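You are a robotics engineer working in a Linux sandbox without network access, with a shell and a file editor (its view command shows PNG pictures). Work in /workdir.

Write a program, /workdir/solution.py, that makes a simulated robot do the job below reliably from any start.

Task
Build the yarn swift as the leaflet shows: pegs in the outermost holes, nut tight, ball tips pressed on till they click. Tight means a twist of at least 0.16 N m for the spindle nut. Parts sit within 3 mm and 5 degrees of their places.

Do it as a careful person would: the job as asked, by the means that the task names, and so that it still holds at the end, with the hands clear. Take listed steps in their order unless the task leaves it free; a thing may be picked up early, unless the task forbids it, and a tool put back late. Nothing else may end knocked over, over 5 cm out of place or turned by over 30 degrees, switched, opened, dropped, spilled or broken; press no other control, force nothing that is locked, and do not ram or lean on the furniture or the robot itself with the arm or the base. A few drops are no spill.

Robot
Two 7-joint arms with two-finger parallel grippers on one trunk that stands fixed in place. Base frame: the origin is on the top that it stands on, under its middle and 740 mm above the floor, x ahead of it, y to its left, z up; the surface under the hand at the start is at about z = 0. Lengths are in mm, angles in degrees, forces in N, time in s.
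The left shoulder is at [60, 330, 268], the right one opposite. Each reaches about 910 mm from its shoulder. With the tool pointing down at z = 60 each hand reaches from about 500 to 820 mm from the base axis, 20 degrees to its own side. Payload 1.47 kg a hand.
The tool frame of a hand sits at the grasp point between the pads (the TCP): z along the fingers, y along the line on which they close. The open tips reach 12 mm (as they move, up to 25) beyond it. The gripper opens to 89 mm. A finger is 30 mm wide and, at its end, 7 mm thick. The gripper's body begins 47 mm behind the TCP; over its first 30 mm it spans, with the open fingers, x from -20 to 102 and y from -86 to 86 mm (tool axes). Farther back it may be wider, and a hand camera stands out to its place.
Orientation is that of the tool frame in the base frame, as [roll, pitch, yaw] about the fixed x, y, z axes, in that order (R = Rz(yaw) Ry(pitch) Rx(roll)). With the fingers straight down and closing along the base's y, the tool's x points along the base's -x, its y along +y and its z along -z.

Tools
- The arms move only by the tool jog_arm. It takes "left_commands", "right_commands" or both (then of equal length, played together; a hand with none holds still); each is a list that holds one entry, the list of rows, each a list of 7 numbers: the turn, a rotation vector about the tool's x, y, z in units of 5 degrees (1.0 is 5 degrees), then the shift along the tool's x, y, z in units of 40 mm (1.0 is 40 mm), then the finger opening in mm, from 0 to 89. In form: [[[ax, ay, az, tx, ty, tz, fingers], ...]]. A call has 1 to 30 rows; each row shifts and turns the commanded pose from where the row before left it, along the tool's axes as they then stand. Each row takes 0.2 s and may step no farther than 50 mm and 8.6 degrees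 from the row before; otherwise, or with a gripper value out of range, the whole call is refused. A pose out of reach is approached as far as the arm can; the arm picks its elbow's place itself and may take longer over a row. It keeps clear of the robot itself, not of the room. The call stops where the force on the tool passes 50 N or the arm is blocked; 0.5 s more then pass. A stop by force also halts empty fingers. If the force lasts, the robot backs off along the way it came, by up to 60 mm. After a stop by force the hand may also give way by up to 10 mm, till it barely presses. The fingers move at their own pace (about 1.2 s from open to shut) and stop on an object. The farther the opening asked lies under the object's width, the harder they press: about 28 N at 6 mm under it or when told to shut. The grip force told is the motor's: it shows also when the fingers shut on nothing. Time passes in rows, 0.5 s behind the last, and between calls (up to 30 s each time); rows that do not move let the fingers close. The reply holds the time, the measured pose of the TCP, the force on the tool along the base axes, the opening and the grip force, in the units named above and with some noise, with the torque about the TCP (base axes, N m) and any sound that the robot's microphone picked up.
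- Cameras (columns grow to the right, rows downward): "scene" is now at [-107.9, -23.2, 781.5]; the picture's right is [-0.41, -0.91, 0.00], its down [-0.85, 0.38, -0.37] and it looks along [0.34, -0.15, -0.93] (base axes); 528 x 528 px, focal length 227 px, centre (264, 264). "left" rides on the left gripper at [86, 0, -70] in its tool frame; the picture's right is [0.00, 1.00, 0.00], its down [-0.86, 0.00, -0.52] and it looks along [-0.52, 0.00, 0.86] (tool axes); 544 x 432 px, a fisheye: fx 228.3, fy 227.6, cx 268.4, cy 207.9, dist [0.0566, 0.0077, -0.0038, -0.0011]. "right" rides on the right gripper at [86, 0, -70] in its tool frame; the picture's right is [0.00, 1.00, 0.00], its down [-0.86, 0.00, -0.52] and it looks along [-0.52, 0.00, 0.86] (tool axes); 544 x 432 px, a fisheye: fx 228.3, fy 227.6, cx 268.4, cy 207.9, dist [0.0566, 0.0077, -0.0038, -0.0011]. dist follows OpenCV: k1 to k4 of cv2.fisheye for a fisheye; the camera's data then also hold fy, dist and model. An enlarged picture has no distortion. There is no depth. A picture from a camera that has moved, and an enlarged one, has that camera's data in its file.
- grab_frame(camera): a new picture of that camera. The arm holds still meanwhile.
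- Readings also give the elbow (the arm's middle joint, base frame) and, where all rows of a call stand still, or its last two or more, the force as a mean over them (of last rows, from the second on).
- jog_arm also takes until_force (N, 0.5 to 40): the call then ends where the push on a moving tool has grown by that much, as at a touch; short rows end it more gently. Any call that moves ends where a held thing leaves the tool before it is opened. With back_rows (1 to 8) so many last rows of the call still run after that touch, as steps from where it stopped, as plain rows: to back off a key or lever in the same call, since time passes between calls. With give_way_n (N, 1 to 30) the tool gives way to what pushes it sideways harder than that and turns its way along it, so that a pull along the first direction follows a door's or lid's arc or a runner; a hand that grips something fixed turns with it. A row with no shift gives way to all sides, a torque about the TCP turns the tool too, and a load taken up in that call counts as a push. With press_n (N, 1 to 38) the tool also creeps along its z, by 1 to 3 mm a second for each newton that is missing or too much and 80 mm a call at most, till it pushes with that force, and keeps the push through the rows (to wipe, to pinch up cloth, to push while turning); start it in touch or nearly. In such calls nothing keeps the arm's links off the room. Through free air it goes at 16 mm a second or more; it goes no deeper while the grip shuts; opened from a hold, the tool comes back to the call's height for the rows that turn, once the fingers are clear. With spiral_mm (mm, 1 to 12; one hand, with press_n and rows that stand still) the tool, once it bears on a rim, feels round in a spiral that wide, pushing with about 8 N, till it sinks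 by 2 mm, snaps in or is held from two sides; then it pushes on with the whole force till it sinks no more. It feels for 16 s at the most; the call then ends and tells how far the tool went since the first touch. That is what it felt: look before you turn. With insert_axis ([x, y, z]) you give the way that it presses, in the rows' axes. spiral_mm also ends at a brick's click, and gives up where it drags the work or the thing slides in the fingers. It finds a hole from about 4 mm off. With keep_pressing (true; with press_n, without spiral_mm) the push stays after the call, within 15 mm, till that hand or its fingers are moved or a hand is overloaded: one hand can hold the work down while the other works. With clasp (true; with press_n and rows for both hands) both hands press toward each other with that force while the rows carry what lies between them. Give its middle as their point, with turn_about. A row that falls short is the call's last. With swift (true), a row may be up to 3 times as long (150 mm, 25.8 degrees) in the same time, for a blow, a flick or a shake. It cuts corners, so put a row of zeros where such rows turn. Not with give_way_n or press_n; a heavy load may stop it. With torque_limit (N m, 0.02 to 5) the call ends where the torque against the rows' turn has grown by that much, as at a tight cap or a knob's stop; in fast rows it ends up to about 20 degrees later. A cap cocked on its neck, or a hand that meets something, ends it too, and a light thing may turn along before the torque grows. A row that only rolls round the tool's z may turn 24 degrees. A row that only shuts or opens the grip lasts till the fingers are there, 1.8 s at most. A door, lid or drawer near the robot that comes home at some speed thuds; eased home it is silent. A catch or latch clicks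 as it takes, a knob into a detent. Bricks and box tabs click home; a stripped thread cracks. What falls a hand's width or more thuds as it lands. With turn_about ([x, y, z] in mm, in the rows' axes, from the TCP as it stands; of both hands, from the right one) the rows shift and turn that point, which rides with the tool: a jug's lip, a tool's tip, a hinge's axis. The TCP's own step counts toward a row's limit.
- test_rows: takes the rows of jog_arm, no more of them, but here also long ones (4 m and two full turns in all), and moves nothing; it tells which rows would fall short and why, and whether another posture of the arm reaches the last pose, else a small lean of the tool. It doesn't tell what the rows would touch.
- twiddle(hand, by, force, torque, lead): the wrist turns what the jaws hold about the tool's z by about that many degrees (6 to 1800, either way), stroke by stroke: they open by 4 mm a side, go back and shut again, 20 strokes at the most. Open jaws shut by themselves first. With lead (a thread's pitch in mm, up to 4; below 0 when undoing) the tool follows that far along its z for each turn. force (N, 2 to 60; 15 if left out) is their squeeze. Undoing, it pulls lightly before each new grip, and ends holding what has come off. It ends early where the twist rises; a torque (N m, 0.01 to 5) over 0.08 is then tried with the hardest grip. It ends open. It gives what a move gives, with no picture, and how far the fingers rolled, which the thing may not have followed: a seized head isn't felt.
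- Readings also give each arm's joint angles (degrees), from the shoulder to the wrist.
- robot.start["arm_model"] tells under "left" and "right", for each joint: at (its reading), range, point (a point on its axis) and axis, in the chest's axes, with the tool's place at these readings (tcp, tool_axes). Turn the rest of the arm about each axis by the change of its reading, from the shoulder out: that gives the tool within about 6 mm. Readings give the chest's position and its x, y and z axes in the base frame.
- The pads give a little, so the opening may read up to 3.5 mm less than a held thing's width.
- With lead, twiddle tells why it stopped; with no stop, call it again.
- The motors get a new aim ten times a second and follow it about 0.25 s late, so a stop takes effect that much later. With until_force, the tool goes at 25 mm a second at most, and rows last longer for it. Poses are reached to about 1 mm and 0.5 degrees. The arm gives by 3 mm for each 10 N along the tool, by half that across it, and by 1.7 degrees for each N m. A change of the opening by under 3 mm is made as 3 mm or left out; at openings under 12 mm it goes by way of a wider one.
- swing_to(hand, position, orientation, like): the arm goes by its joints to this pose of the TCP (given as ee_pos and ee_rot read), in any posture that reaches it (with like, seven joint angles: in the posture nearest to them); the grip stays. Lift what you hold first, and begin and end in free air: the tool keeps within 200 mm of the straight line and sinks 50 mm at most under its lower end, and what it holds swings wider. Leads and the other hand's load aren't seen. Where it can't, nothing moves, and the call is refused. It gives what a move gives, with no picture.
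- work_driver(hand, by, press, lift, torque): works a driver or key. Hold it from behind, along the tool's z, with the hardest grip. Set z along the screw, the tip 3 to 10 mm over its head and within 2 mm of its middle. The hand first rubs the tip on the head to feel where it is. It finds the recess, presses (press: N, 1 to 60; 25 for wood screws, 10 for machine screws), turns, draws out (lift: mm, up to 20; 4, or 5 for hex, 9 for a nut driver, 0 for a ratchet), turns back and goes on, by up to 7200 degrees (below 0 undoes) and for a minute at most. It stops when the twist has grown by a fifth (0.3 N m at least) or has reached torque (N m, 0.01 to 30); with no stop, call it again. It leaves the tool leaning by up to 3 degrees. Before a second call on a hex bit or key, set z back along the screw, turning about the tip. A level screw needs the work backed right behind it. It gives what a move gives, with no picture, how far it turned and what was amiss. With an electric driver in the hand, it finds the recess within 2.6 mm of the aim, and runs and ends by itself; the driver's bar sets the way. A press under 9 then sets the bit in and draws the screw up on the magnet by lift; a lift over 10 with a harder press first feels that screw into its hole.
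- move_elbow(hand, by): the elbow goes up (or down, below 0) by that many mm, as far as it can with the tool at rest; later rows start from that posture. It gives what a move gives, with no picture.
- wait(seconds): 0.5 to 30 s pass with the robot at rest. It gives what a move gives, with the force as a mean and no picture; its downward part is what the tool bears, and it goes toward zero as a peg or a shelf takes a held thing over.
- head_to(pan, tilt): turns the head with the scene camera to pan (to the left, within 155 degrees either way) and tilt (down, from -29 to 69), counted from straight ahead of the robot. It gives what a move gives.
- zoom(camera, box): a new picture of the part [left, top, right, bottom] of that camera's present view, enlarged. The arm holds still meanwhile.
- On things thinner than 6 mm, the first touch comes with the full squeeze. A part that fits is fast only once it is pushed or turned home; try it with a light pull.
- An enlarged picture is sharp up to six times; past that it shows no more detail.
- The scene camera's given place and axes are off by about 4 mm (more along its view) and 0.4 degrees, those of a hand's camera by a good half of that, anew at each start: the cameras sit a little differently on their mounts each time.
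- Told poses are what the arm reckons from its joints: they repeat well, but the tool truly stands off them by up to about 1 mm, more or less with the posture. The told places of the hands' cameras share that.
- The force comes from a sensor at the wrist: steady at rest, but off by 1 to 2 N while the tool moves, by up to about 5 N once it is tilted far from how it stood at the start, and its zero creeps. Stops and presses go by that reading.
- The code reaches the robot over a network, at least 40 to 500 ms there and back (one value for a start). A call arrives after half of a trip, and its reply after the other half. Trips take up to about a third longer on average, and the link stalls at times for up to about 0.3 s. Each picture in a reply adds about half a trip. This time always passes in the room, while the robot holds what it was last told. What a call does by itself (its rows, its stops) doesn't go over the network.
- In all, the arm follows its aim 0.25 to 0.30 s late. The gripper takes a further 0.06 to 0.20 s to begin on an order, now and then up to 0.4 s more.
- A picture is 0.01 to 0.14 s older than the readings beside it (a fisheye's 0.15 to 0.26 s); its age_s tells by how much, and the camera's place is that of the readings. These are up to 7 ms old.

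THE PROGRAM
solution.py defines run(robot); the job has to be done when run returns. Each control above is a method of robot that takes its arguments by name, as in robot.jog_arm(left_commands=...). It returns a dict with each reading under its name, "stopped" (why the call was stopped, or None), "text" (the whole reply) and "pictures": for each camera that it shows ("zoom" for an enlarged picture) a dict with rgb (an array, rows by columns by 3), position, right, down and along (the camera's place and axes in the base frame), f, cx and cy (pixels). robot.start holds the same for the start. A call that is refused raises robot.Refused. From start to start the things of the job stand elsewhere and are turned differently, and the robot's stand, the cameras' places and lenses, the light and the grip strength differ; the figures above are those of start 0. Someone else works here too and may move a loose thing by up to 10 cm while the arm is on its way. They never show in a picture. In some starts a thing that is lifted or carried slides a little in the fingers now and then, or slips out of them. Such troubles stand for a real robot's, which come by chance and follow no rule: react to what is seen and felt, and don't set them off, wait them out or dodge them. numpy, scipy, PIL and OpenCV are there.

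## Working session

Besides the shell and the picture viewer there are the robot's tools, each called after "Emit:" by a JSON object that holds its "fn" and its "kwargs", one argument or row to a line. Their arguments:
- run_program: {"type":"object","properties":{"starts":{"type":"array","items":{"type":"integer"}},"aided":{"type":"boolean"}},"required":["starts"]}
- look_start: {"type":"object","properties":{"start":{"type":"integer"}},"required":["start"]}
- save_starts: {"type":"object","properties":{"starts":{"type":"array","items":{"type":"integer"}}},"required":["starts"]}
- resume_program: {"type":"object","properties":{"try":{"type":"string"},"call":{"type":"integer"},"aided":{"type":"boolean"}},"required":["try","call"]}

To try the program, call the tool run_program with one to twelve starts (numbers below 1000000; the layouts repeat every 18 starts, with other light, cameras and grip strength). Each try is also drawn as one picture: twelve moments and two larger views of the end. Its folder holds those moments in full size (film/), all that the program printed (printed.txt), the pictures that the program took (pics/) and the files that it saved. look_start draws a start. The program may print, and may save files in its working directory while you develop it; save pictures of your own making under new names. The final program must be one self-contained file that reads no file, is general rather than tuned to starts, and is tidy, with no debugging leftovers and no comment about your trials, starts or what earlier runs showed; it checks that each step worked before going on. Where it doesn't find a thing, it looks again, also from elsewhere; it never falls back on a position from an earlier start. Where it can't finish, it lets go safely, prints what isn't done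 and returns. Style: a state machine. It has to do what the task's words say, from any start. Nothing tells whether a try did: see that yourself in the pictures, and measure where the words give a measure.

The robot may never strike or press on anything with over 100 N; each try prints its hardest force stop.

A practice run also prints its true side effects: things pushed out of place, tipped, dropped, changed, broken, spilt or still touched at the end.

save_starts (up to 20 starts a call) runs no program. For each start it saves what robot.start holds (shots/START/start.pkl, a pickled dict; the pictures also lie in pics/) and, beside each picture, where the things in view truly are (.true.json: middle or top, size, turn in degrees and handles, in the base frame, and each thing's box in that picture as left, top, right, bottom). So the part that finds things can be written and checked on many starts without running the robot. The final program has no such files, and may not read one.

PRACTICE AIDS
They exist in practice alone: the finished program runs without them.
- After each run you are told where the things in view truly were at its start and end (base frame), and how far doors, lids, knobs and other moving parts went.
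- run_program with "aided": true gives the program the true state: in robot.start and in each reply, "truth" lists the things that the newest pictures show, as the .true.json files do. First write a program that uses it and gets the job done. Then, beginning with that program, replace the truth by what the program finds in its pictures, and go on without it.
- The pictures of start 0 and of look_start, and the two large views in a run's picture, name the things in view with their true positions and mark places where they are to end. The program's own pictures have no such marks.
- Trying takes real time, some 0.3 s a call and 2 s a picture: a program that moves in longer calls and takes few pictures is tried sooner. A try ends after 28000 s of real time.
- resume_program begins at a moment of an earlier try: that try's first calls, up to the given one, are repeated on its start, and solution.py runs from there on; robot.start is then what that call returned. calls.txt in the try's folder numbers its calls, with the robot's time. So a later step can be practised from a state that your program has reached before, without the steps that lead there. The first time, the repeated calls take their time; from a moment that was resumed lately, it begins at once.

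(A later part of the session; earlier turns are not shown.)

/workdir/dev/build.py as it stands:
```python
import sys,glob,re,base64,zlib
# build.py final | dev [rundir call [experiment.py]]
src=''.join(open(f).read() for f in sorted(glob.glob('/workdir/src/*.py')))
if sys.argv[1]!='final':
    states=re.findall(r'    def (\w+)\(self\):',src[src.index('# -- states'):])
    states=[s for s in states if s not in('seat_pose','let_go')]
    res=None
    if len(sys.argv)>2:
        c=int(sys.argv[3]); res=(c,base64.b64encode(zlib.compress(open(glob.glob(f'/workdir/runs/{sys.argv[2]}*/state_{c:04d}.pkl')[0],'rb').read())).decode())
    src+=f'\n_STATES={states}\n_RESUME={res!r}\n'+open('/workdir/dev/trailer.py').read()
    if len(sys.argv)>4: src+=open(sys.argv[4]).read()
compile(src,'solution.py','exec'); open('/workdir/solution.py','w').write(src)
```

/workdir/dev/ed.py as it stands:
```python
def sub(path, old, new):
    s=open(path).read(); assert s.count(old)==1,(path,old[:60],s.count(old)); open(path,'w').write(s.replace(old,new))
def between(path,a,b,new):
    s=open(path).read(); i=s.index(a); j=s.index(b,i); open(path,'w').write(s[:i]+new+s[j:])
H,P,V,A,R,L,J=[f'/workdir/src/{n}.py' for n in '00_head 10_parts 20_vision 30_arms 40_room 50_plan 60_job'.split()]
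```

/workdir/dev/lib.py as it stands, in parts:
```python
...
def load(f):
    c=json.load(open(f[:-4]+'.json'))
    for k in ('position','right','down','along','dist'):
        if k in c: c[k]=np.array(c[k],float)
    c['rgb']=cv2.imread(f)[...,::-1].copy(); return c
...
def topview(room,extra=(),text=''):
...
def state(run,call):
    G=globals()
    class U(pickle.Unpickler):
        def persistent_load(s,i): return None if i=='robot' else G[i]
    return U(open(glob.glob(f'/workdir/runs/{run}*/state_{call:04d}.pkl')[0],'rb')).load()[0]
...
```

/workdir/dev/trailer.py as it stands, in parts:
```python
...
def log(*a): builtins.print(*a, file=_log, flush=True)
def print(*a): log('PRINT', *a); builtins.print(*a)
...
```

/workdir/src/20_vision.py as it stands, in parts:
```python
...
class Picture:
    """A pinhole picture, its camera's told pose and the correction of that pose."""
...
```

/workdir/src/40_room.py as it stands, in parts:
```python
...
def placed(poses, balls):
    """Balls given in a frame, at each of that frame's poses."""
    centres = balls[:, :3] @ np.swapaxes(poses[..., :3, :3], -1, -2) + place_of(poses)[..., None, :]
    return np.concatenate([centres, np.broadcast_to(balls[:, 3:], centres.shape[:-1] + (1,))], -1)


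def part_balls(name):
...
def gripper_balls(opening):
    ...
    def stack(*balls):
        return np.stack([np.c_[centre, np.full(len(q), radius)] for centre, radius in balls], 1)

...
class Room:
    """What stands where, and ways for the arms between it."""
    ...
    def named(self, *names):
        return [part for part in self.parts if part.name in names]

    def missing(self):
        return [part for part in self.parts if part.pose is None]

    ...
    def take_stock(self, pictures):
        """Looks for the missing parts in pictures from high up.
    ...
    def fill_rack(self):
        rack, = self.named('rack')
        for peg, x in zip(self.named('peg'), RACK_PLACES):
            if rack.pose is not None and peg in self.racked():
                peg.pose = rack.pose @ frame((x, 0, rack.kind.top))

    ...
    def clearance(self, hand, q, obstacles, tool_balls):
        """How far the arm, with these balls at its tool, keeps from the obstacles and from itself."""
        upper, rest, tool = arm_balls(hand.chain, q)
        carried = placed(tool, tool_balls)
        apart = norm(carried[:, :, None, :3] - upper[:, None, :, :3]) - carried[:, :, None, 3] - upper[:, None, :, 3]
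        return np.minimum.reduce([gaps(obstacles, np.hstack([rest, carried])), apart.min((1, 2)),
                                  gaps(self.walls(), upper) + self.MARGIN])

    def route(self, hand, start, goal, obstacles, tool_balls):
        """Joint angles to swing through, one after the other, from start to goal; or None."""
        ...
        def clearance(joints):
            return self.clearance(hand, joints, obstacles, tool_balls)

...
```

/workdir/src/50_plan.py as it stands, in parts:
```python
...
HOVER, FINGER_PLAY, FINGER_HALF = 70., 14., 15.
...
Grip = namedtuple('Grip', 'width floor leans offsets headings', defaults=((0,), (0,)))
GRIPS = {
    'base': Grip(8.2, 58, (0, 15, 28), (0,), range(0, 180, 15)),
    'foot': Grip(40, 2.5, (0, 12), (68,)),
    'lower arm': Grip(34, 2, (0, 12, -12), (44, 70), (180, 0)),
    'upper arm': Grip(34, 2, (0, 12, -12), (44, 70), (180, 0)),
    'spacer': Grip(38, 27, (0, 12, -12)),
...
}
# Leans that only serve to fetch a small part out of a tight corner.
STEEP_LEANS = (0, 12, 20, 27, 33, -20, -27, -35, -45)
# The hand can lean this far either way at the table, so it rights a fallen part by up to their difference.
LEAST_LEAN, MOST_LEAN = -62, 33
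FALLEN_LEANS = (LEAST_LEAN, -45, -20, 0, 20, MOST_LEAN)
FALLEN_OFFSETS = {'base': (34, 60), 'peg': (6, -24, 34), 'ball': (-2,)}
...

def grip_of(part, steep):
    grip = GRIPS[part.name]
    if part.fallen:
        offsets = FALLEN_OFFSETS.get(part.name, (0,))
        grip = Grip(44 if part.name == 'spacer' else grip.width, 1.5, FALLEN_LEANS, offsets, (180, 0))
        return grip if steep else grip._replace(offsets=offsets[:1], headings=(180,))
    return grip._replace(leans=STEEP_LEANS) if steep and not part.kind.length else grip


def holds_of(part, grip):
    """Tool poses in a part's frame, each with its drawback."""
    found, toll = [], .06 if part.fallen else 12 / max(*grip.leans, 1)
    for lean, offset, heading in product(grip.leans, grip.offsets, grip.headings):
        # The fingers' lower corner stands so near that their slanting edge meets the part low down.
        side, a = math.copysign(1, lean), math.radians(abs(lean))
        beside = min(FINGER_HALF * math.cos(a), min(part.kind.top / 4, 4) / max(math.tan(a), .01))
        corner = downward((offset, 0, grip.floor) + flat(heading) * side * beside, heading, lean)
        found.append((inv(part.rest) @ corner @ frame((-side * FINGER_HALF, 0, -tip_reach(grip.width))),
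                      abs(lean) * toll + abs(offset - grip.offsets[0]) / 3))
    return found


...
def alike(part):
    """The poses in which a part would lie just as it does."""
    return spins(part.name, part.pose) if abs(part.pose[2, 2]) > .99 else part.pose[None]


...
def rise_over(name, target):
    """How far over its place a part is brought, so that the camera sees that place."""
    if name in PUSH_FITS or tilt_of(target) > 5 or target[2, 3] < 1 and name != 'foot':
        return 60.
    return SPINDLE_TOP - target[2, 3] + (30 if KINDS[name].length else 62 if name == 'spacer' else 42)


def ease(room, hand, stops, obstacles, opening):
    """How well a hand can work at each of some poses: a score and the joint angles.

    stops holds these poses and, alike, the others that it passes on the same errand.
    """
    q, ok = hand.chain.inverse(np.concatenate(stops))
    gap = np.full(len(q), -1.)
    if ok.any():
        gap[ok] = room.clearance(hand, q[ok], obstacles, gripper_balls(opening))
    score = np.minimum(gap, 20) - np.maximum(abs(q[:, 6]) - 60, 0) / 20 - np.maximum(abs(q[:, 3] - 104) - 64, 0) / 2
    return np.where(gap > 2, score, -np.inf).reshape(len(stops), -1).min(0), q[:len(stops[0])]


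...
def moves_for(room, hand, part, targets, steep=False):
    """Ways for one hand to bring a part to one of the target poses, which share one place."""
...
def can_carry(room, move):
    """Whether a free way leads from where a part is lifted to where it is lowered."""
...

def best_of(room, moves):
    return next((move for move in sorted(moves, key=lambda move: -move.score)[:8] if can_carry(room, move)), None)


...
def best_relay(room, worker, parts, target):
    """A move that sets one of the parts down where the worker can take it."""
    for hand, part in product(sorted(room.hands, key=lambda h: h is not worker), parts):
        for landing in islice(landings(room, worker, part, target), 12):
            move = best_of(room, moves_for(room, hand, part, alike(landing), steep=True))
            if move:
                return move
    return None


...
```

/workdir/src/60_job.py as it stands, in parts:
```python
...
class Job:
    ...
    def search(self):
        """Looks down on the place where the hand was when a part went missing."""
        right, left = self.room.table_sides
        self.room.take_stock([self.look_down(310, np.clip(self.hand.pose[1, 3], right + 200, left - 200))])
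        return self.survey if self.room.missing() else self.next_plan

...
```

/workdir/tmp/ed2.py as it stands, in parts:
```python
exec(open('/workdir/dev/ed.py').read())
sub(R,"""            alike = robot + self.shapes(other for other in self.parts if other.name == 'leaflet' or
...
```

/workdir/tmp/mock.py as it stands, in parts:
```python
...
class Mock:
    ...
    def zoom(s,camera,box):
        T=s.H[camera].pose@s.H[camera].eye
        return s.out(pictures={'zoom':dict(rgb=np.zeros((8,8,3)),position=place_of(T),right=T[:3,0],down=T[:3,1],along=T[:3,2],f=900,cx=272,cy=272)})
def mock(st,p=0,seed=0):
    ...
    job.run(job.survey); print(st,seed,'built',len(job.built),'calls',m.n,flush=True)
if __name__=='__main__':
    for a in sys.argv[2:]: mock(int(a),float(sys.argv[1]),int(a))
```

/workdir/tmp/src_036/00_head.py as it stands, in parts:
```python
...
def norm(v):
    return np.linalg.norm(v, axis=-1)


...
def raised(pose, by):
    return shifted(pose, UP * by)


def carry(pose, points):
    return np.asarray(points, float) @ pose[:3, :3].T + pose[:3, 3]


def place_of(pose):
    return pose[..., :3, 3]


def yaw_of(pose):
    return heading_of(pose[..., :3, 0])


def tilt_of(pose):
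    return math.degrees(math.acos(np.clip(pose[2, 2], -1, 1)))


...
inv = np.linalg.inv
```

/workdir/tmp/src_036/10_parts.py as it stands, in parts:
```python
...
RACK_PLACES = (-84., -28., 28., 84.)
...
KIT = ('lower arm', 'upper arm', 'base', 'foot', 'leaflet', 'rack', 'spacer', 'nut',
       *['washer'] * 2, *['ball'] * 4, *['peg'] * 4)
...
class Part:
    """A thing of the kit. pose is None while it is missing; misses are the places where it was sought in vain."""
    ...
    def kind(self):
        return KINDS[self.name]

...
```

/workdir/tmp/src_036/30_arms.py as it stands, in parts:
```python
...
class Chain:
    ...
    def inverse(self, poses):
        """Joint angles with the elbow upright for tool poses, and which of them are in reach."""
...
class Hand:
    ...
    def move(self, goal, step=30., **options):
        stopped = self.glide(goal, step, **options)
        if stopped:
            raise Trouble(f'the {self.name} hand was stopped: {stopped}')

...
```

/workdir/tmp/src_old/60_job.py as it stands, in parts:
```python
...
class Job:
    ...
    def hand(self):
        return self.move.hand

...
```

View /workdir/tmp/a.png

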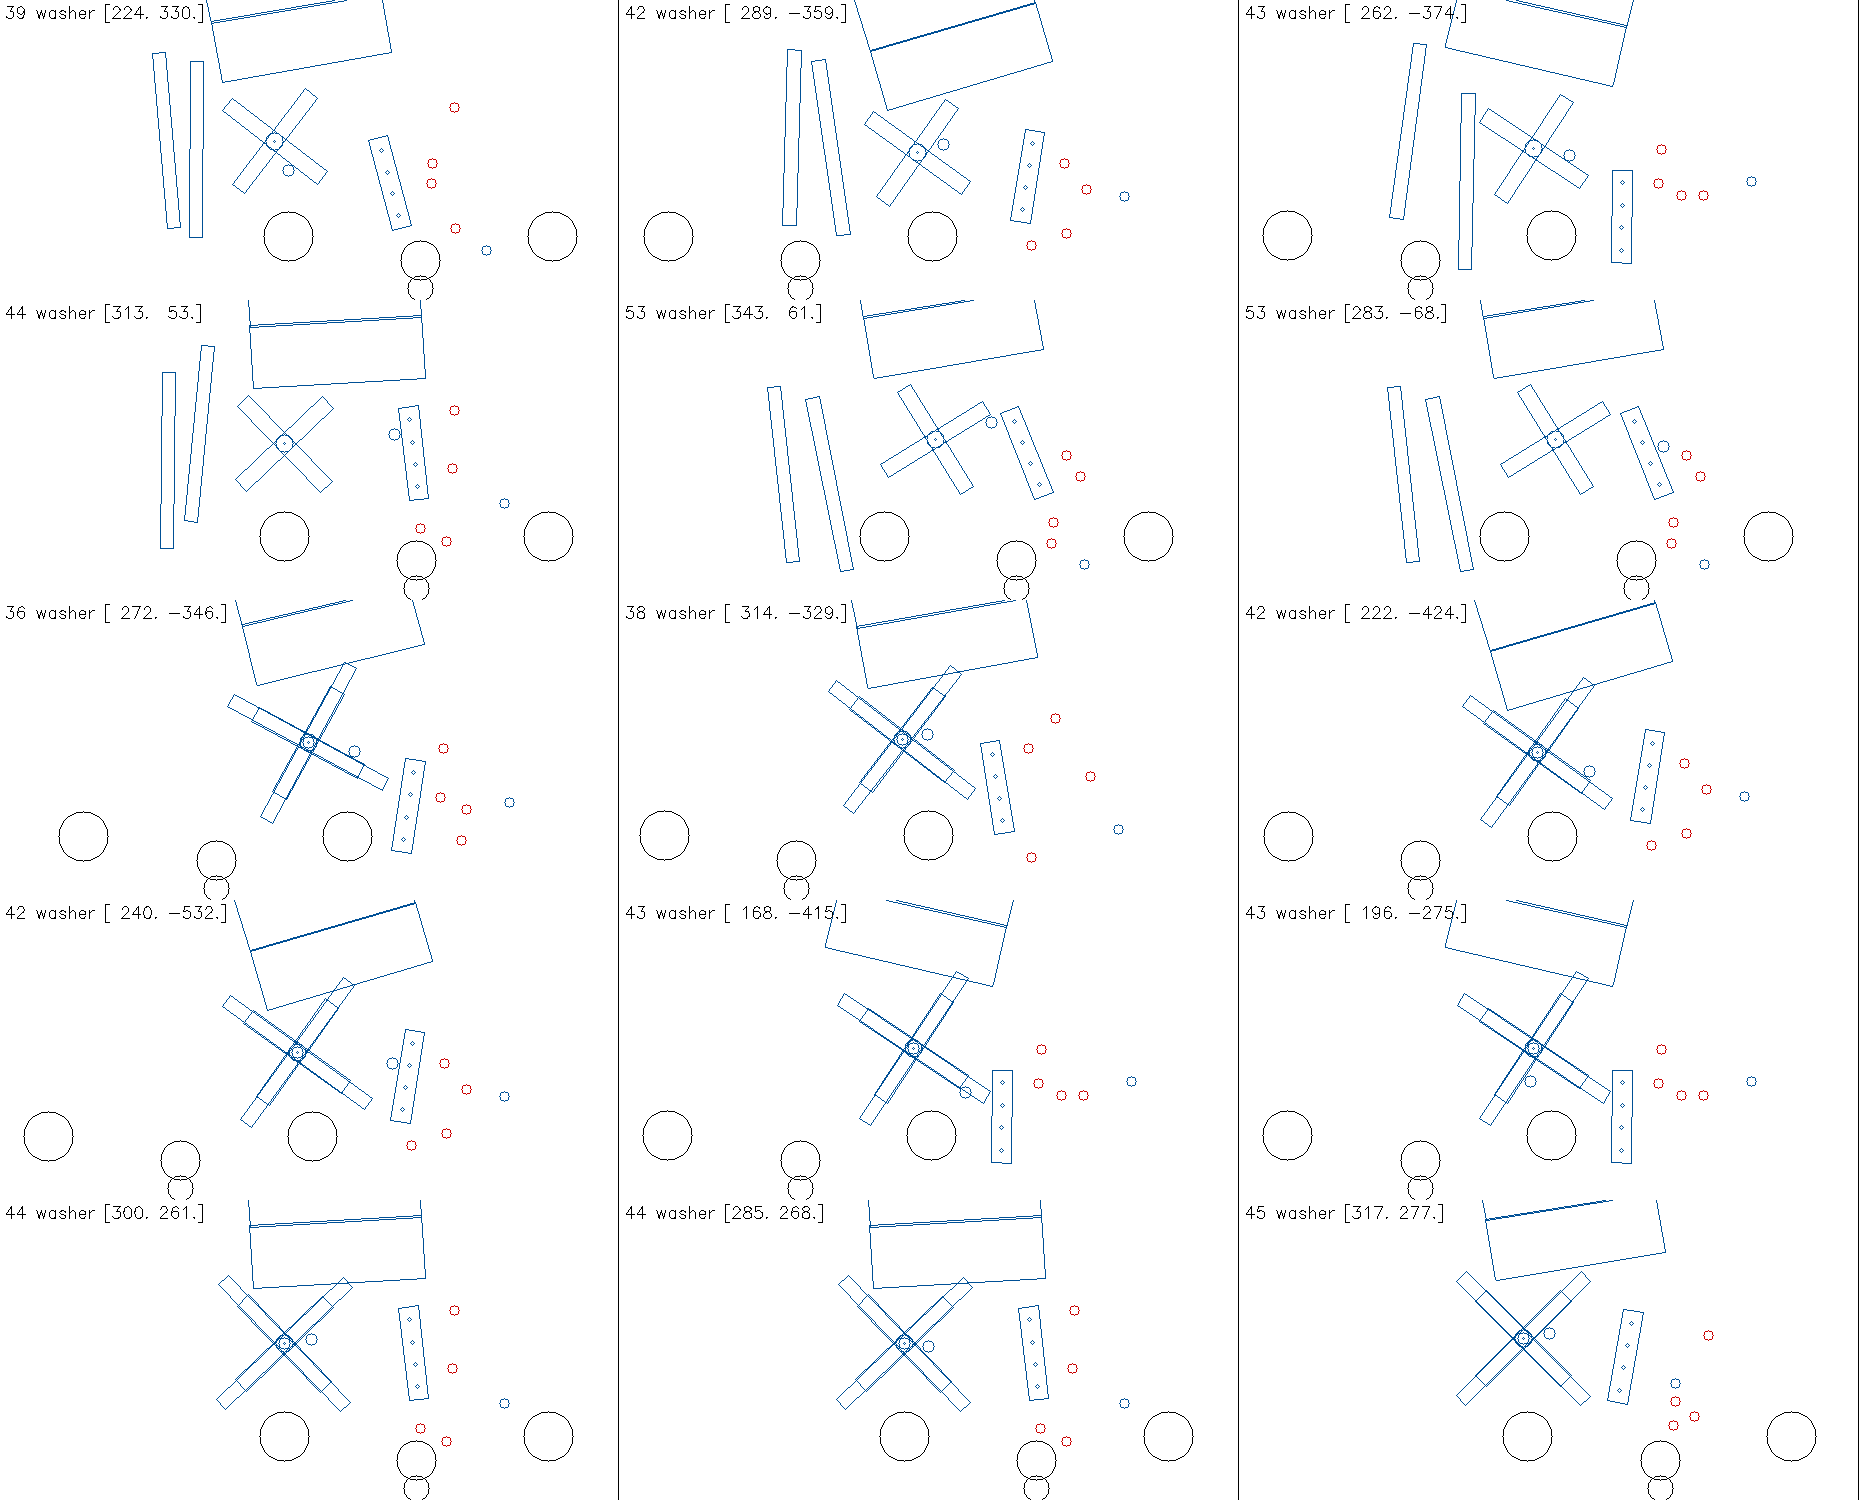

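```bash
cd /workdir && cat > tmp/drops.py <<'E'
import re,glob,sys
for f in sorted(glob.glob('runs/0*/log.txt')):
    L=open(f).read().split('\n')
    for i,l in enumerate(L):
        if 'left the tool' in l and re.match(r'\s+\d+ \d+s',l) or l.startswith('TROUBLE') and 'has left the fingers' in l:
            st=[x for x in L[:i] if x.startswith('STATE')][-1].split()
            pos=re.findall(r'\[([^\]]*)\]',l)
            prev=[x for x in L[:i] if 'fitted sup' in x or 'measure sup' in x]
            nxt=[x for x in L[i:] if re.search(r'fitted sup 0\.[5-9]',x)]
            g=lambda x:re.sub(r'\s+',' ',re.findall(r'at \[([^\]]*)\]',x)[0])
            print(f[5:16],st[1],st[5],' '.join(st[6:]),'| from',prev and g(prev[-1]),'| hand',pos and re.sub(r'\s+',' ',pos[0]),'| next',nxt and g(nxt[0]))
E
python3 tmp/drops.py
```

```text
014_start16 bring 2 spacer | from  352.5 -634. 0.  | hand  388.6 -589.5 157.6 | next []
029_start16 bring 0 base | from  236.7 -237.7 0.  | hand  237.8 -236.2 155.6 | next []
029_start2/ pick 1 foot | from 296.4 132.9 0.  | hand 231.4 153.6 95.5 | next 294.7 134.8 0. 
029_start2/ pick 1 foot | from 294.7 134.8 0.  | hand 232.8 162.8 54.1 | next 294.6 138.8 0. 
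033_start19 pick 5 upper arm | from 218.9 646.2 1.6 | hand 263.2 642.5 48.4 | next 210.9 646.2 1.8
033_start19 bring 6 washer | from  124.5 -157.3 0.  | hand 288.3 316.2 192.2 | next 256.5 228.1 0. 
033_start21 pick 7 nut | from  28.2 -172.7 0.  | hand  33.2 -169.6 99.1 | next []
033_start30 pick 1 foot | from 234. 237.2 0.1 | hand 301.7 242.6 50.4 | next  296.7 -667.7 0. 
033_start35 bring 4 lower arm | from 193.6 463.7 4.9 | hand 262.6 477.1 98.2 | next 199.2 465.2 4.6
036_start36 bring 14 ball | from  50.5 -612. 0.  | hand  183.3 -625.5 166.5 | next  158. -558. 0.
036_start39 pick 0 base | from 245.9 303.5 -1.5 | hand 252.4 302.3 156.1 | next 243.2 305.2 -1.8
036_start42 pick 1 foot | from 285.7 130.2 0.7 | hand 352.3 145.1 50.5 | next 285.3 131.4 0.6
036_start43 pick 2 spacer | from  342.6 -623.1 0.  | hand  342.4 -623.2 72.7 | next  346.6 -623.8 0. 
036_start43 bring 14 ball | from  188.4 -597.7 0.  | hand  333. -531.3 207.8 | next  159.6 -655.1 0. 
036_start45 bring 6 washer | from  112.8 -140.7 0.  | hand 320.8 112.3 200.3 | next []
036_start49 bring 5 upper arm | from 208.4 607.9 3.2 | hand 382.3 587. 207.2 | next 270.4 612.1 3.4
036_start53 bring 7 nut | from  -7.4 -174. 0.  | hand 121.9 1.6 180.  | next  284.4 -195.2 0. 
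036_start53 bring 7 nut | from  -7.4 -174. 0.  | hand  280.4 -165.8 107.8 | next  284.4 -195.2 0. 
```

```bash
cd /workdir && cat > tmp/ed3.py <<'E'
exec(open('/workdir/dev/ed.py').read())
sub(L,"""# Leans that only serve to fetch a small part out of a tight corner.
STEEP_LEANS = (0, 12, 20, 27, 33, -20, -27, -35, -45)
""","""# Leans, and holds off the pads' middle, that only serve to fetch a small part out of a tight corner.
STEEP_LEANS, EDGE_OFFSETS = (0, 12, 20, 27, 33, -20, -27, -35, -45), (9, -9)
""")
between(L,"def grip_of(part, steep):","def holds_of(part, grip):",'''def grips_of(part, cornered):
    """The grips to try on a part; more of them if it lies where the usual ones don't reach it."""
    grip = GRIPS[part.name]
    if part.fallen:
        offsets = FALLEN_OFFSETS.get(part.name, (0,))
        grip = Grip(44 if part.name == 'spacer' else grip.width, 1.5, FALLEN_LEANS, offsets, (180, 0))
        return [grip if cornered else grip._replace(offsets=offsets[:1], headings=(180,))]
    if cornered and not part.kind.length:
        return [grip._replace(leans=STEEP_LEANS), grip._replace(leans=(0,), offsets=EDGE_OFFSETS)]
    return [grip]


''')
E
python3 tmp/ed3.py; sed -n '/^def holds_of/,/^def spins/p;/^def moves_for/,/^def can_carry/p' src/50_plan.py
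```

```text
def holds_of(part, grip):
    """Tool poses in a part's frame, each with its drawback."""
    found, toll = [], .06 if part.fallen else 12 / max(*grip.leans, 1)
    for lean, offset, heading in product(grip.leans, grip.offsets, grip.headings):
        # The fingers' lower corner stands so near that their slanting edge meets the part low down.
        side, a = math.copysign(1, lean), math.radians(abs(lean))
        beside = min(FINGER_HALF * math.cos(a), min(part.kind.top / 4, 4) / max(math.tan(a), .01))
        corner = downward((offset, 0, grip.floor) + flat(heading) * side * beside, heading, lean)
        found.append((inv(part.rest) @ corner @ frame((-side * FINGER_HALF, 0, -tip_reach(grip.width))),
                      abs(lean) * toll + abs(offset - grip.offsets[0]) / 3))
    return found


def spins(name, pose):
def moves_for(room, hand, part, targets, steep=False):
    """Ways for one hand to bring a part to one of the target poses, which share one place."""
    grip, target = grip_of(part, steep), targets[0]
    obstacles, opening = room.obstacles(hand, without=[part]), grip.width + FINGER_PLAY
    below = [p for p in room.parts if p.fitted and norm(place_of(p.pose)[:2] - place_of(target)[:2]) < 10]
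    beside = room.obstacles(hand, without=[part] + below)
    found = []
    for hold, drawback in holds_of(part, grip):
        picks, puts = alike(part) @ hold, targets @ hold
        if not LEAST_LEAN - 1 < math.degrees(math.atan2(-puts[0, 2, 0], -puts[0, 2, 2])) < MOST_LEAN + 1:
            continue
        pick_scores, pick_q = ease(room, hand, [picks, raised(picks, HOVER)], obstacles, opening)
        if pick_scores.max() == -np.inf:
            continue
        put_scores, put_q = ease(room, hand, stops_for(room, part.name, puts, target), beside, opening)
        scores = pick_scores[:, None] + put_scores - abs(pick_q[:, None, 6] - put_q[:, 6]) / 40 - drawback
        for i, j in zip(*np.unravel_index(np.argsort(-scores, None)[:4], scores.shape)):
            if scores[i, j] > -np.inf:
                found.append(Move(scores[i, j], hand, part, grip.width, hold, picks[i], puts[j]))
    return found


def can_carry(room, move):
```

```bash
cd /workdir && cat > tmp/ed4.py <<'E'
exec(open('/workdir/dev/ed.py').read())
sub(L,"(0, 12, 20, 27, 33, -20, -27, -35, -45), (9, -9)","(12, 20, 27, 33, -20, -27, -35, -45), (0, 9, -9)")
sub(L,"def moves_for(room, hand, part, targets, steep=False):","def moves_for(room, hand, part, targets, cornered=False):")
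sub(L,"""    grip, target = grip_of(part, steep), targets[0]
    obstacles, opening = room.obstacles(hand, without=[part]), grip.width + FINGER_PLAY
""","""    grips, target = grips_of(part, cornered), targets[0]
    obstacles, opening = room.obstacles(hand, without=[part]), grips[0].width + FINGER_PLAY
""")
sub(L,"    for hold, drawback in holds_of(part, grip):\n","    for hold, drawback in (entry for grip in grips for entry in holds_of(part, grip)):\n")
sub(L,"hand, part, grip.width, hold, picks[i]","hand, part, grips[0].width, hold, picks[i]")
sub(L,"alike(landing), steep=True)","alike(landing), cornered=True)")
E
python3 tmp/ed4.py; time python3 tmp/near.py 3 6 7 15
```

```text
3 washer 24 of 33
6 washer 16 of 33
7 nut 17 of 30
15 ball 14 of 30
real	3m14.709s
user	3m11.417s
sys	0m0.169s
```

View /workdir/tmp/a.png

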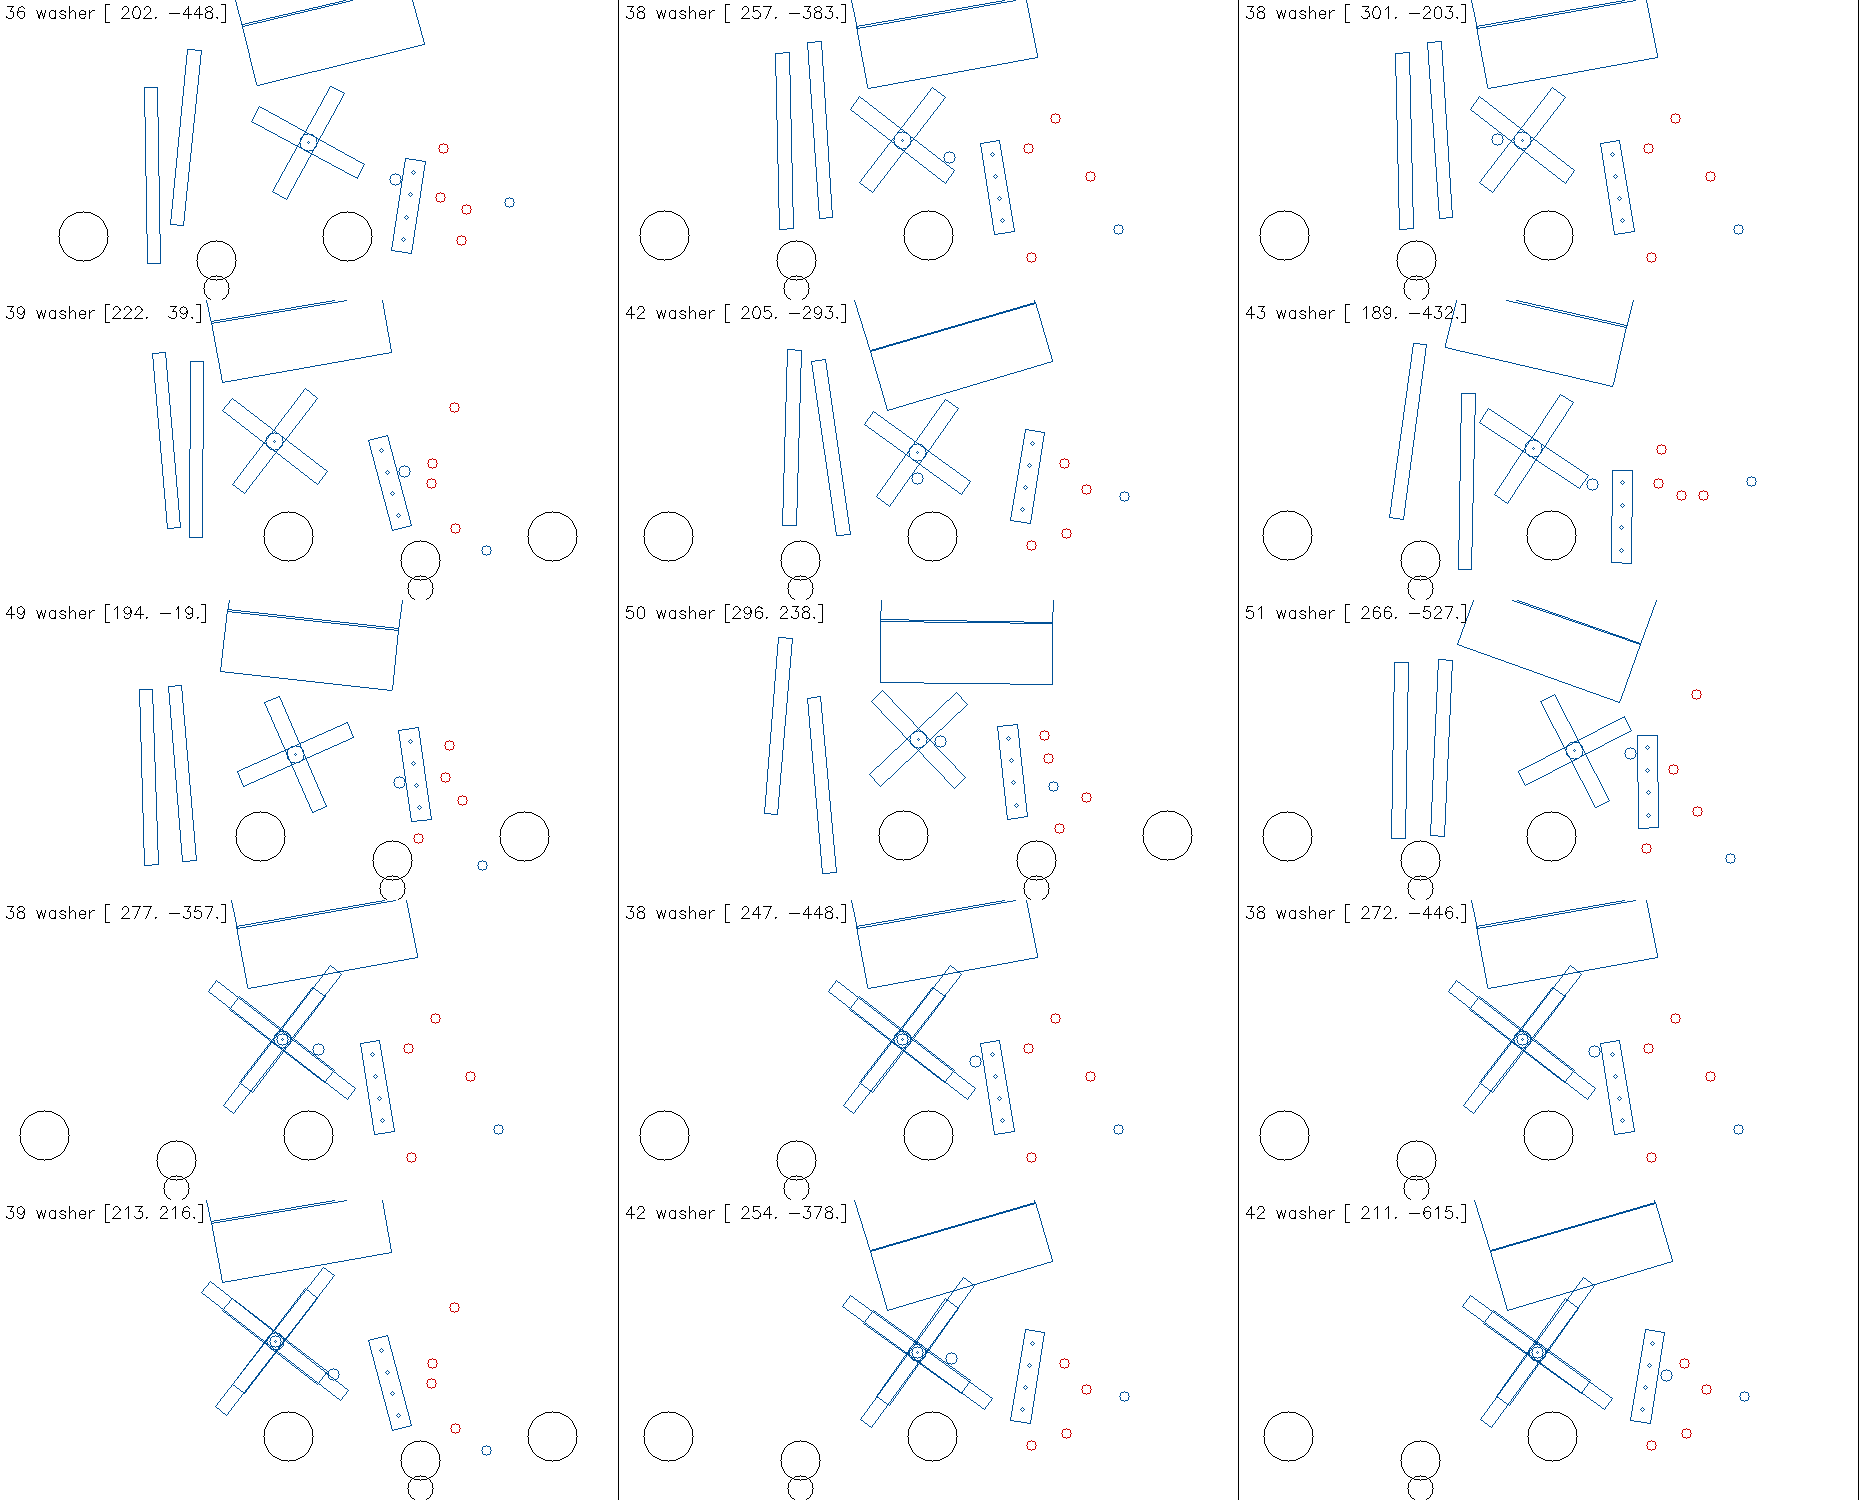

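```bash
cd /workdir && sed -i 's/grip._replace(leans=(0,), offsets=EDGE_OFFSETS)/grip._replace(leans=(0, 7, -7), offsets=EDGE_OFFSETS)/' src/50_plan.py && time python3 tmp/near.py 3 6 7 15
```

```text
3 washer 28 of 33
6 washer 24 of 33
7 nut 19 of 30
15 ball 15 of 30
real	2m56.598s
user	2m55.190s
sys	0m0.166s
```

View /workdir/tmp/a.png

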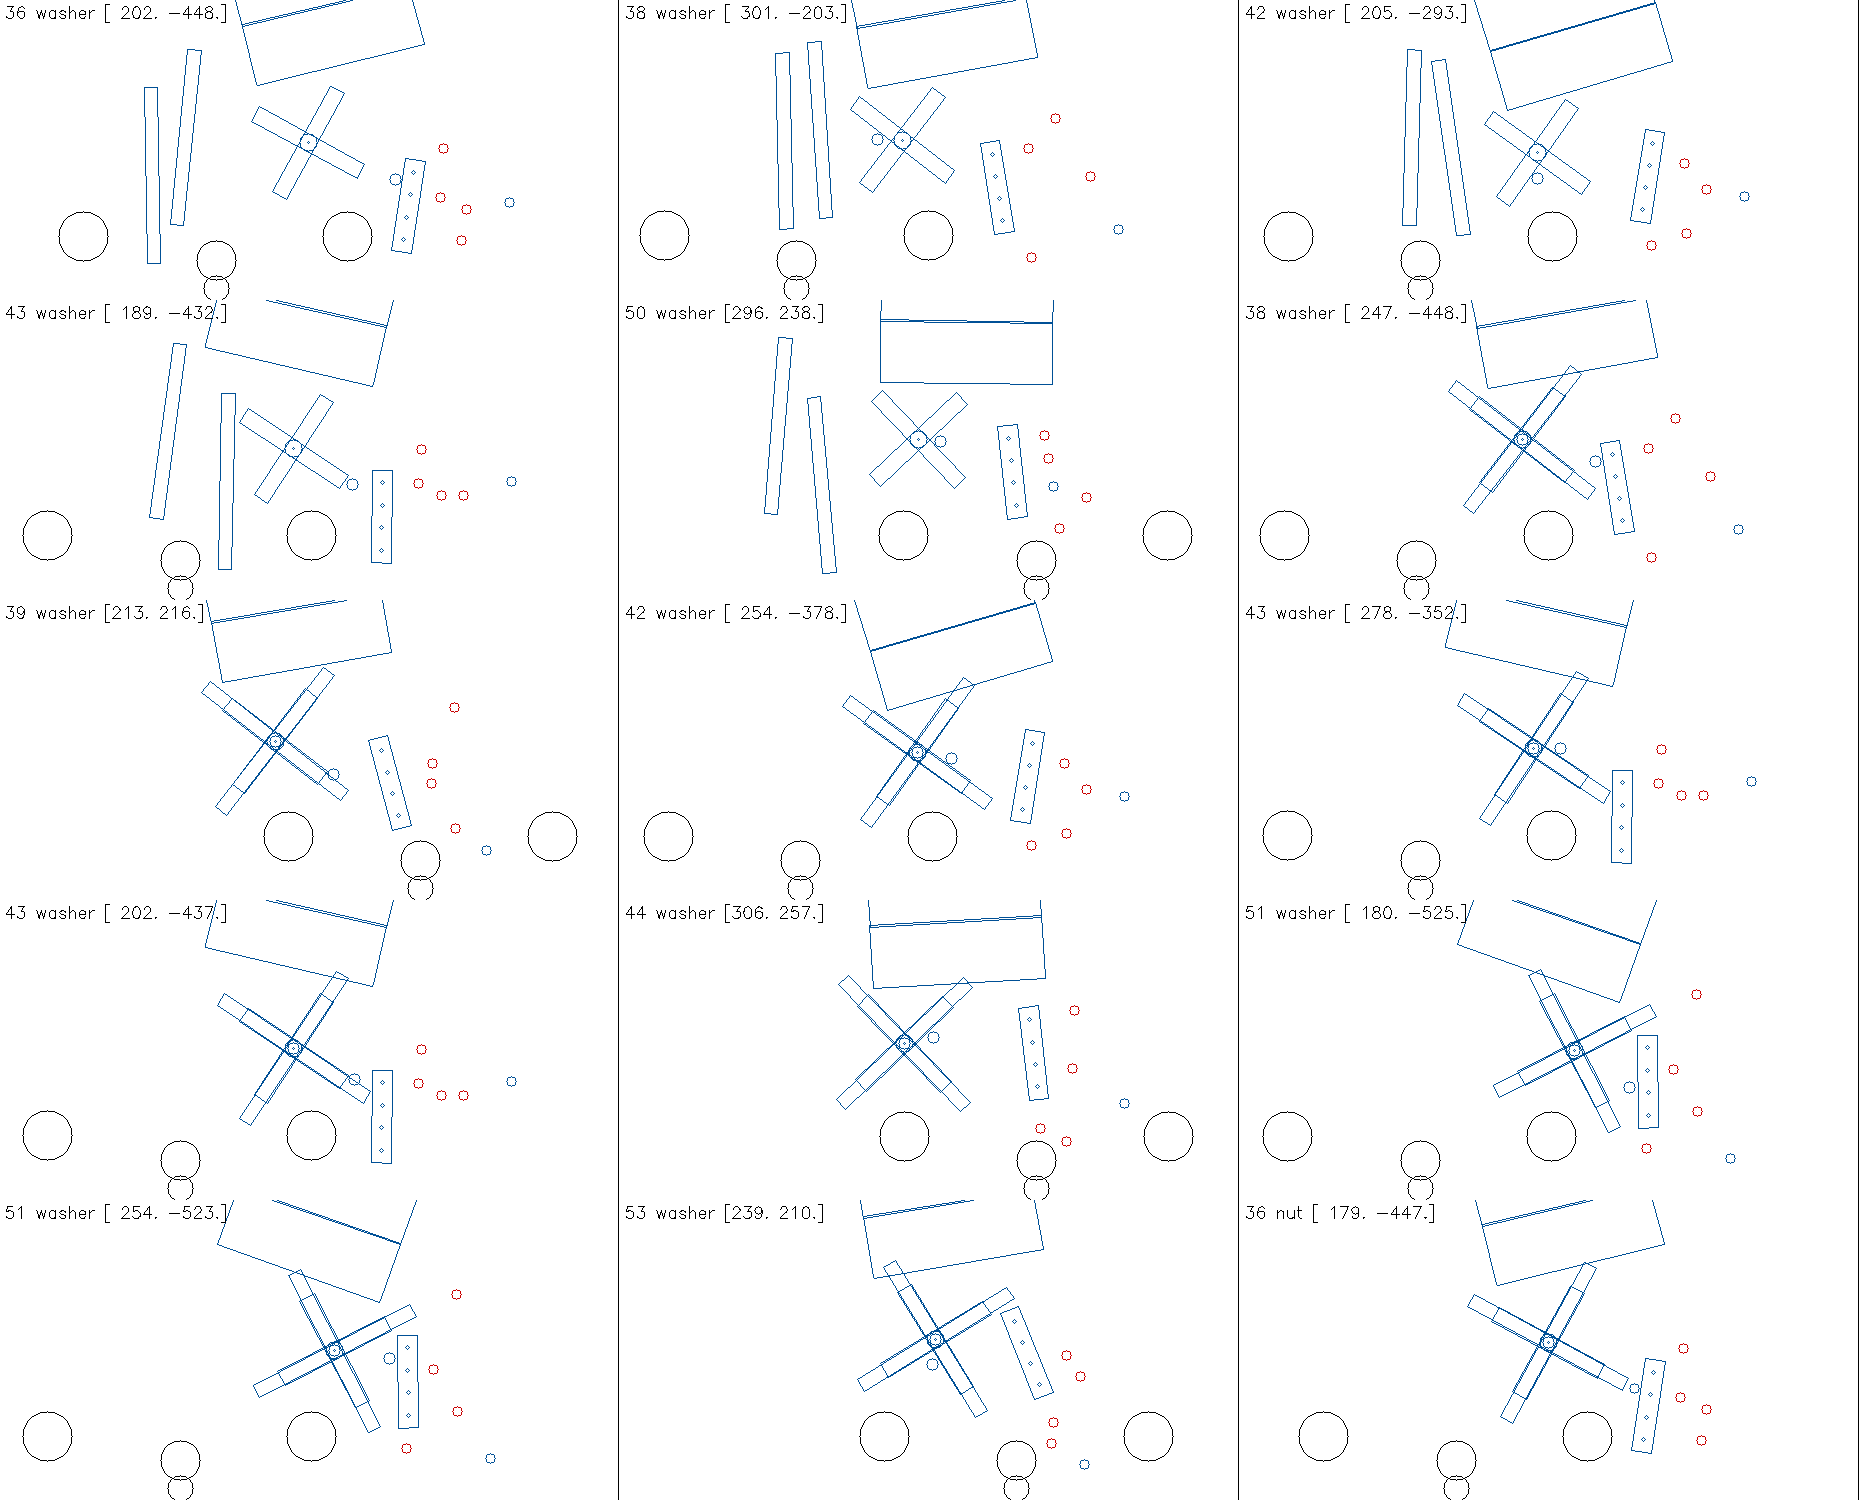

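```bash
cd /workdir && cat > tmp/t1.py <<'E'
exec(open('dev/lib.py').read())
import re
for d in sorted(glob.glob('runs/036_*')):
    run=d[5:]; L=open(d+'/log.txt').read()
    c=int(re.search(r'STATE plan_site call (\d+)',L).group(1)); job=state(run,c); old=job.room.parts
    m=re.search(r'STATE choose call (\d+) built 12',L)
    r0=job.room.named('rack')[0].pose
    pegs=[np.array(re.search(r'at \[(.*?)\]',b).group(1).split(),float) for b in L.split('STATE ') if b.startswith('approach') and b.split('\n')[0].endswith('peg') and 'at [' in b]
    print(run,[ (carry(inv(r0),p)-[min(RACK_PLACES,key=lambda x:abs(x-carry(inv(r0),p)[0])),0,22])[:2].round(1).tolist() for p in pegs])
    fs=sorted(glob.glob(d+'/pics/*zoom.png'))[:3]; pics=[Picture(load(f)) for f in fs]
    job.room.parts=[Part(n) for n in KIT]; t=time.time(); job.room.take_stock(pics); job.room.fill_rack()
    worst=max(min([norm(place_of(p.pose-q.pose)) for q in job.room.parts if q.pose is not None and q.kind.patch==p.kind.patch],default=999) for p in old)
    print('    missing',[p.name for p in job.room.missing()],'worst %.1f'%worst,'%.1fs'%(time.time()-t))
E
python3 tmp/t1.py
```

```text
036_start36 [[-1.9, -1.8], [-2.7, -3.2], [-3.7, -5.0], [-4.8, -6.3]]
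    missing [] worst 0.0 6.0s
036_start38 [[-0.3, -2.7], [0.3, -2.0], [2.5, -1.2], [1.3, -1.5]]
    missing [] worst 0.0 6.1s
036_start39 [[2.2, -1.2], [-0.8, -1.9], [1.2, -0.8], [0.3, -1.5]]
    missing [] worst 0.0 5.9s
036_start42 [[-5.2, 5.7], [-6.0, 5.7], [-7.2, 6.2], [-8.3, 6.2]]
    missing [] worst 0.0 6.1s
036_start43 [[-1.5, -6.4], [2.1, -5.0], [0.0, -6.2], [1.0, -5.6]]
    missing [] worst 0.0 6.0s
036_start44 [[4.4, 4.2], [7.6, 4.3], [5.5, 4.0], [6.8, 4.6]]
    missing [] worst 0.0 6.0s
036_start45 []
    missing [] worst 0.0 5.4s
036_start48 []
    missing [] worst 0.0 5.9s
036_start49 [[-3.6, -0.4], [-2.7, -0.1], [-1.7, 0.3], [-0.5, 1.0]]
    missing [] worst 0.0 5.6s
036_start50 [[3.4, -5.6], [2.5, -6.5], [5.4, -3.5], [4.1, -4.3]]
    missing [] worst 0.0 5.2s
036_start51 [[-1.0, -8.0], [0.1, -7.4], [1.2, -7.4], [2.3, -6.4]]
    missing [] worst 0.0 5.7s
036_start53 [[6.3, -3.2], [7.7, -2.2], [5.5, -3.1], [5.0, -3.1]]
    missing [] worst 0.0 5.5s
```

```bash
cd /workdir && (python3 tmp/mock.py 0 0 3 2>&1 | tail -5; python3 tmp/mock.py .08 10 5 7 2>&1 | tail -60) ; python3 dev/build.py dev; awk 'length>120' src/*.py
```

```text
The yarn swift is built.
0 0 built 16 calls 588
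The yarn swift is built.
3 3 built 16 calls 600
the base has left the fingers
   tossed base 90
the foot is not in the fingers as it was taken
the washer is not where it was seen
the upper arm is not in the fingers as it was taken
the nut is not where it was seen
   tossed nut 180
the left hand has no free way to [ 344. -186.   96.]
   tossed nut 180
the left hand has no free way to [ 344. -186.   96.]
   tossed nut 90
the left hand has no free way to [ 344. -186.   96.]
   tossed nut 90
the left hand has no free way to [ 344. -186.   96.]
   tossed nut 180
Not done: nut, peg, peg, peg, peg, ball, ball, ball, ball
10 10 built 7 calls 496
the foot is not in the fingers as it was taken
the spacer is not in the fingers as it was taken
the place for the washer is not where it was
the nut is not where it was seen
   tossed nut 90
the ball is not where it was seen
   tossed ball 112
The yarn swift is built.
5 5 built 16 calls 695
the foot is not in the fingers as it was taken
the washer is not where it was seen
the place for the washer is not where it was
the washer is not in the fingers as it was taken
the washer did not go over the spindle
the peg is not in the fingers as it was taken
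the ball is not where it was seen
   tossed ball 145
The yarn swift is built.
7 7 built 16 calls 666
```

```bash
cd /workdir && cat > tmp/t2.py <<'E'
src=open('tmp/mock.py').read().replace("if __name__=='__main__':","if 0:")
exec(src)
_t=Room.travel
def travel(s,hand,goal):
    try: _t(s,hand,goal)
    except Trouble:
        q,ok=hand.chain.inverse(goal); O=s.obstacles(hand); B=gripper_balls(hand.width)
        print('start',hand.joints,'goal',q,ok,'tilt',tilt_of(goal),yaw_of(goal),'w',hand.width,'leeway',s.leeway)
        print('clear',s.clearance(hand,np.vstack([hand.joints,q]),O,B))
        line=np.linspace(hand.joints,q[0],20); print(s.clearance(hand,line,O,B))
        for by in (40,90,150,220):
            qq,ok=hand.chain.inverse(raised(goal,by)); print(by,qq,ok,s.clearance(hand,qq,O,B))
        print([ (h.name,h.joints,place_of(h.pose)) for h in s.hands])
        cv2.imwrite('tmp/a.png',topview(s)); sys.exit()
Room.travel=travel
mock(10,.08,10)
E
python3 tmp/t2.py
```

```text
the base has left the fingers
   tossed base 90
the foot is not in the fingers as it was taken
the washer is not where it was seen
the upper arm is not in the fingers as it was taken
the nut is not where it was seen
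   tossed nut 180
start [54.9  47.61 -0.   68.97 12.88 79.29 35.71] goal [[ 86.06  49.86  -0.   100.75  88.59 -56.65 -33.71]] [ True] tilt 118.00000000000001 -15.010094447664256 w 42.5 leeway 0.0
clear [39.87 12.28]
[39.87 27.3  43.31 56.63 65.98 78.22 90.06 74.94 59.95 46.09 33.56 22.6  13.45  6.34  1.46 -1.04 -1.12  1.18  5.71 12.28]
40 [[ 86.    44.87  -0.    99.61 -87.28  56.69 138.87]] [False] [-27.05]
90 [[ 74.84  15.4   -0.   120.67 -89.46  49.76 128.16]] [ True] [28.57]
150 [[ 74.95   9.1   -0.   119.76 -83.35  50.28 118.77]] [ True] [30.55]
220 [[ 75.31   3.47  -0.   116.61 -76.23  52.13 107.76]] [ True] [32.18]
[('left', array([54.9 , 47.61, -0.  , 68.97, 12.88, 79.29, 35.71]), array([ 363.85, -191.03,   89.88])), ('right', array([-30.  , -24.25,   0.  ,  81.58,   0.  , 122.67,  -0.  ]), array([ 276.41, -455.  ,  560.  ]))]
```

```bash
cd /workdir && cat > tmp/ed5.py <<'E'
exec(open('/workdir/dev/ed.py').read())
sub(L,"""    gap = np.full(len(q), -1.)
    if ok.any():""","""    first, gap = q[:len(stops[0])], np.full(len(q), -1.)
    ok &= abs(q - np.tile(first, (len(stops), 1))).max(1) < 70
    if ok.any():""")
sub(L,".min(0), q[:len(stops[0])]",".min(0), first")
sub(L,"""    stops holds these poses and, alike, the others that it passes on the same errand.
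""","""    stops holds these poses and, alike, the others that it passes on the same errand without a change of posture.
""")
between(L,"def can_carry(room, move):","def best_of(",'''def can_carry(room, move):
    """Whether a free way leads from where a part is lifted to where it is lowered, and to a part that has strayed."""
    hand, name, load_pose = move.hand, move.part.name, inv(move.hold)
    ends = np.stack([raised(move.pick, HOVER), raised(move.put, rise_over(name, move.put @ load_pose))])
    q = hand.chain.inverse(ends)[0]
    if move.part.misses and room.route(hand, hand.joints, q[0], room.obstacles(hand), gripper_balls(hand.width)) is None:
        return False
    balls = np.vstack([gripper_balls(move.width), placed(load_pose, part_balls(name))])
    obstacles = room.obstacles(hand, without=[move.part])
    return room.clearance(hand, q, obstacles, balls).min() > 1 and room.route(hand, *q, obstacles, balls) is not None


''')
E
python3 tmp/ed5.py; awk 'length>120 {print FILENAME": "FNR}' src/*.py; python3 tmp/mock.py .08 10 2>&1 | tail -12 & python3 tmp/dry.py - 1 ; wait
```

```text
src/50_plan.py: 165
0 | 0 | r | 5s max 0.2 worst 28
1 | 0 | l | 5s max 0.3 worst 21 | relay nut7 l [150. 100.] 0
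2 | 0 | r | 5s max 0.2 worst 28
3 | 0 | l | 5s max 0.2 worst 10 | relay nut7 l [300. 210.] 0
4 | 0 | r | 7s max 0.7 worst 26
the peg is not in the fingers as it was taken
the ball is not where it was seen
   tossed ball 112
the ball is not where it was seen
   tossed ball 112
the ball is not in the fingers as it was taken
the ball is not in the fingers as it was taken
the ball is not in the fingers as it was taken
the ball is not where it was seen
   tossed ball 112
The yarn swift is built.
10 10 built 16 calls 1037
5 | 0 | l | 5s max 0.3 worst 4 | relay nut7 l [300.  10.] 0
6 | 0 | r | 5s max 0.2 worst 26
7 | 0 | r | 5s max 0.3 worst 28
8 | 0 | l | 5s max 0.2 worst 21 | relay nut7 l [210. 100.] 0
9 | 0 | l | 5s max 0.3 worst 27
10 | 0 | l | 7s max 1.6 worst 1 | relay washer6 r [300.  80.] 0
11 | 0 | l | 6s max 0.3 worst 17 | relay washer6 l [120.  30.] 0 | relay nut7 l [120.  30.] 0
12 | 0 | r | 5s max 0.2 worst 11
13 | 0 | l | 15s max 7.3 worst 19 | relay washer6 l [240.  50.] 0 | relay nut7 r [150.  80.] 0
14 | 0 | l | 5s max 0.3 worst 27
15 | 0 | r | 5s max 0.2 worst 28
16 | 0 | r | 5s max 0.2 worst 29
17 | 0 | l | 7s max 0.5 worst 13 | relay washer6 l [210.  40.] 0 | relay nut7 l [210.  40.] 0
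```

```bash
cd /workdir && cat > tmp/ed6.py <<'E'
exec(open('/workdir/dev/ed.py').read())
sub(L,"""    q = hand.chain.inverse(ends)[0]
    if move.part.misses and room.route(hand, hand.joints, q[0], room.obstacles(hand), gripper_balls(hand.width)) is None:
""","""    q, empty = hand.chain.inverse(ends)[0], gripper_balls(hand.width)
    if move.part.misses and room.route(hand, hand.joints, q[0], room.obstacles(hand), empty) is None:
""")
E
python3 tmp/ed6.py; awk 'length>120 {print FILENAME": "FNR}' src/*.py; python3 tmp/mock.py .05 2 2>&1 | tail -4; python3 dev/build.py dev
```

```text
the ball is not in the fingers as it was taken
the place for the ball is not where it was
The yarn swift is built.
2 2 built 16 calls 693
```

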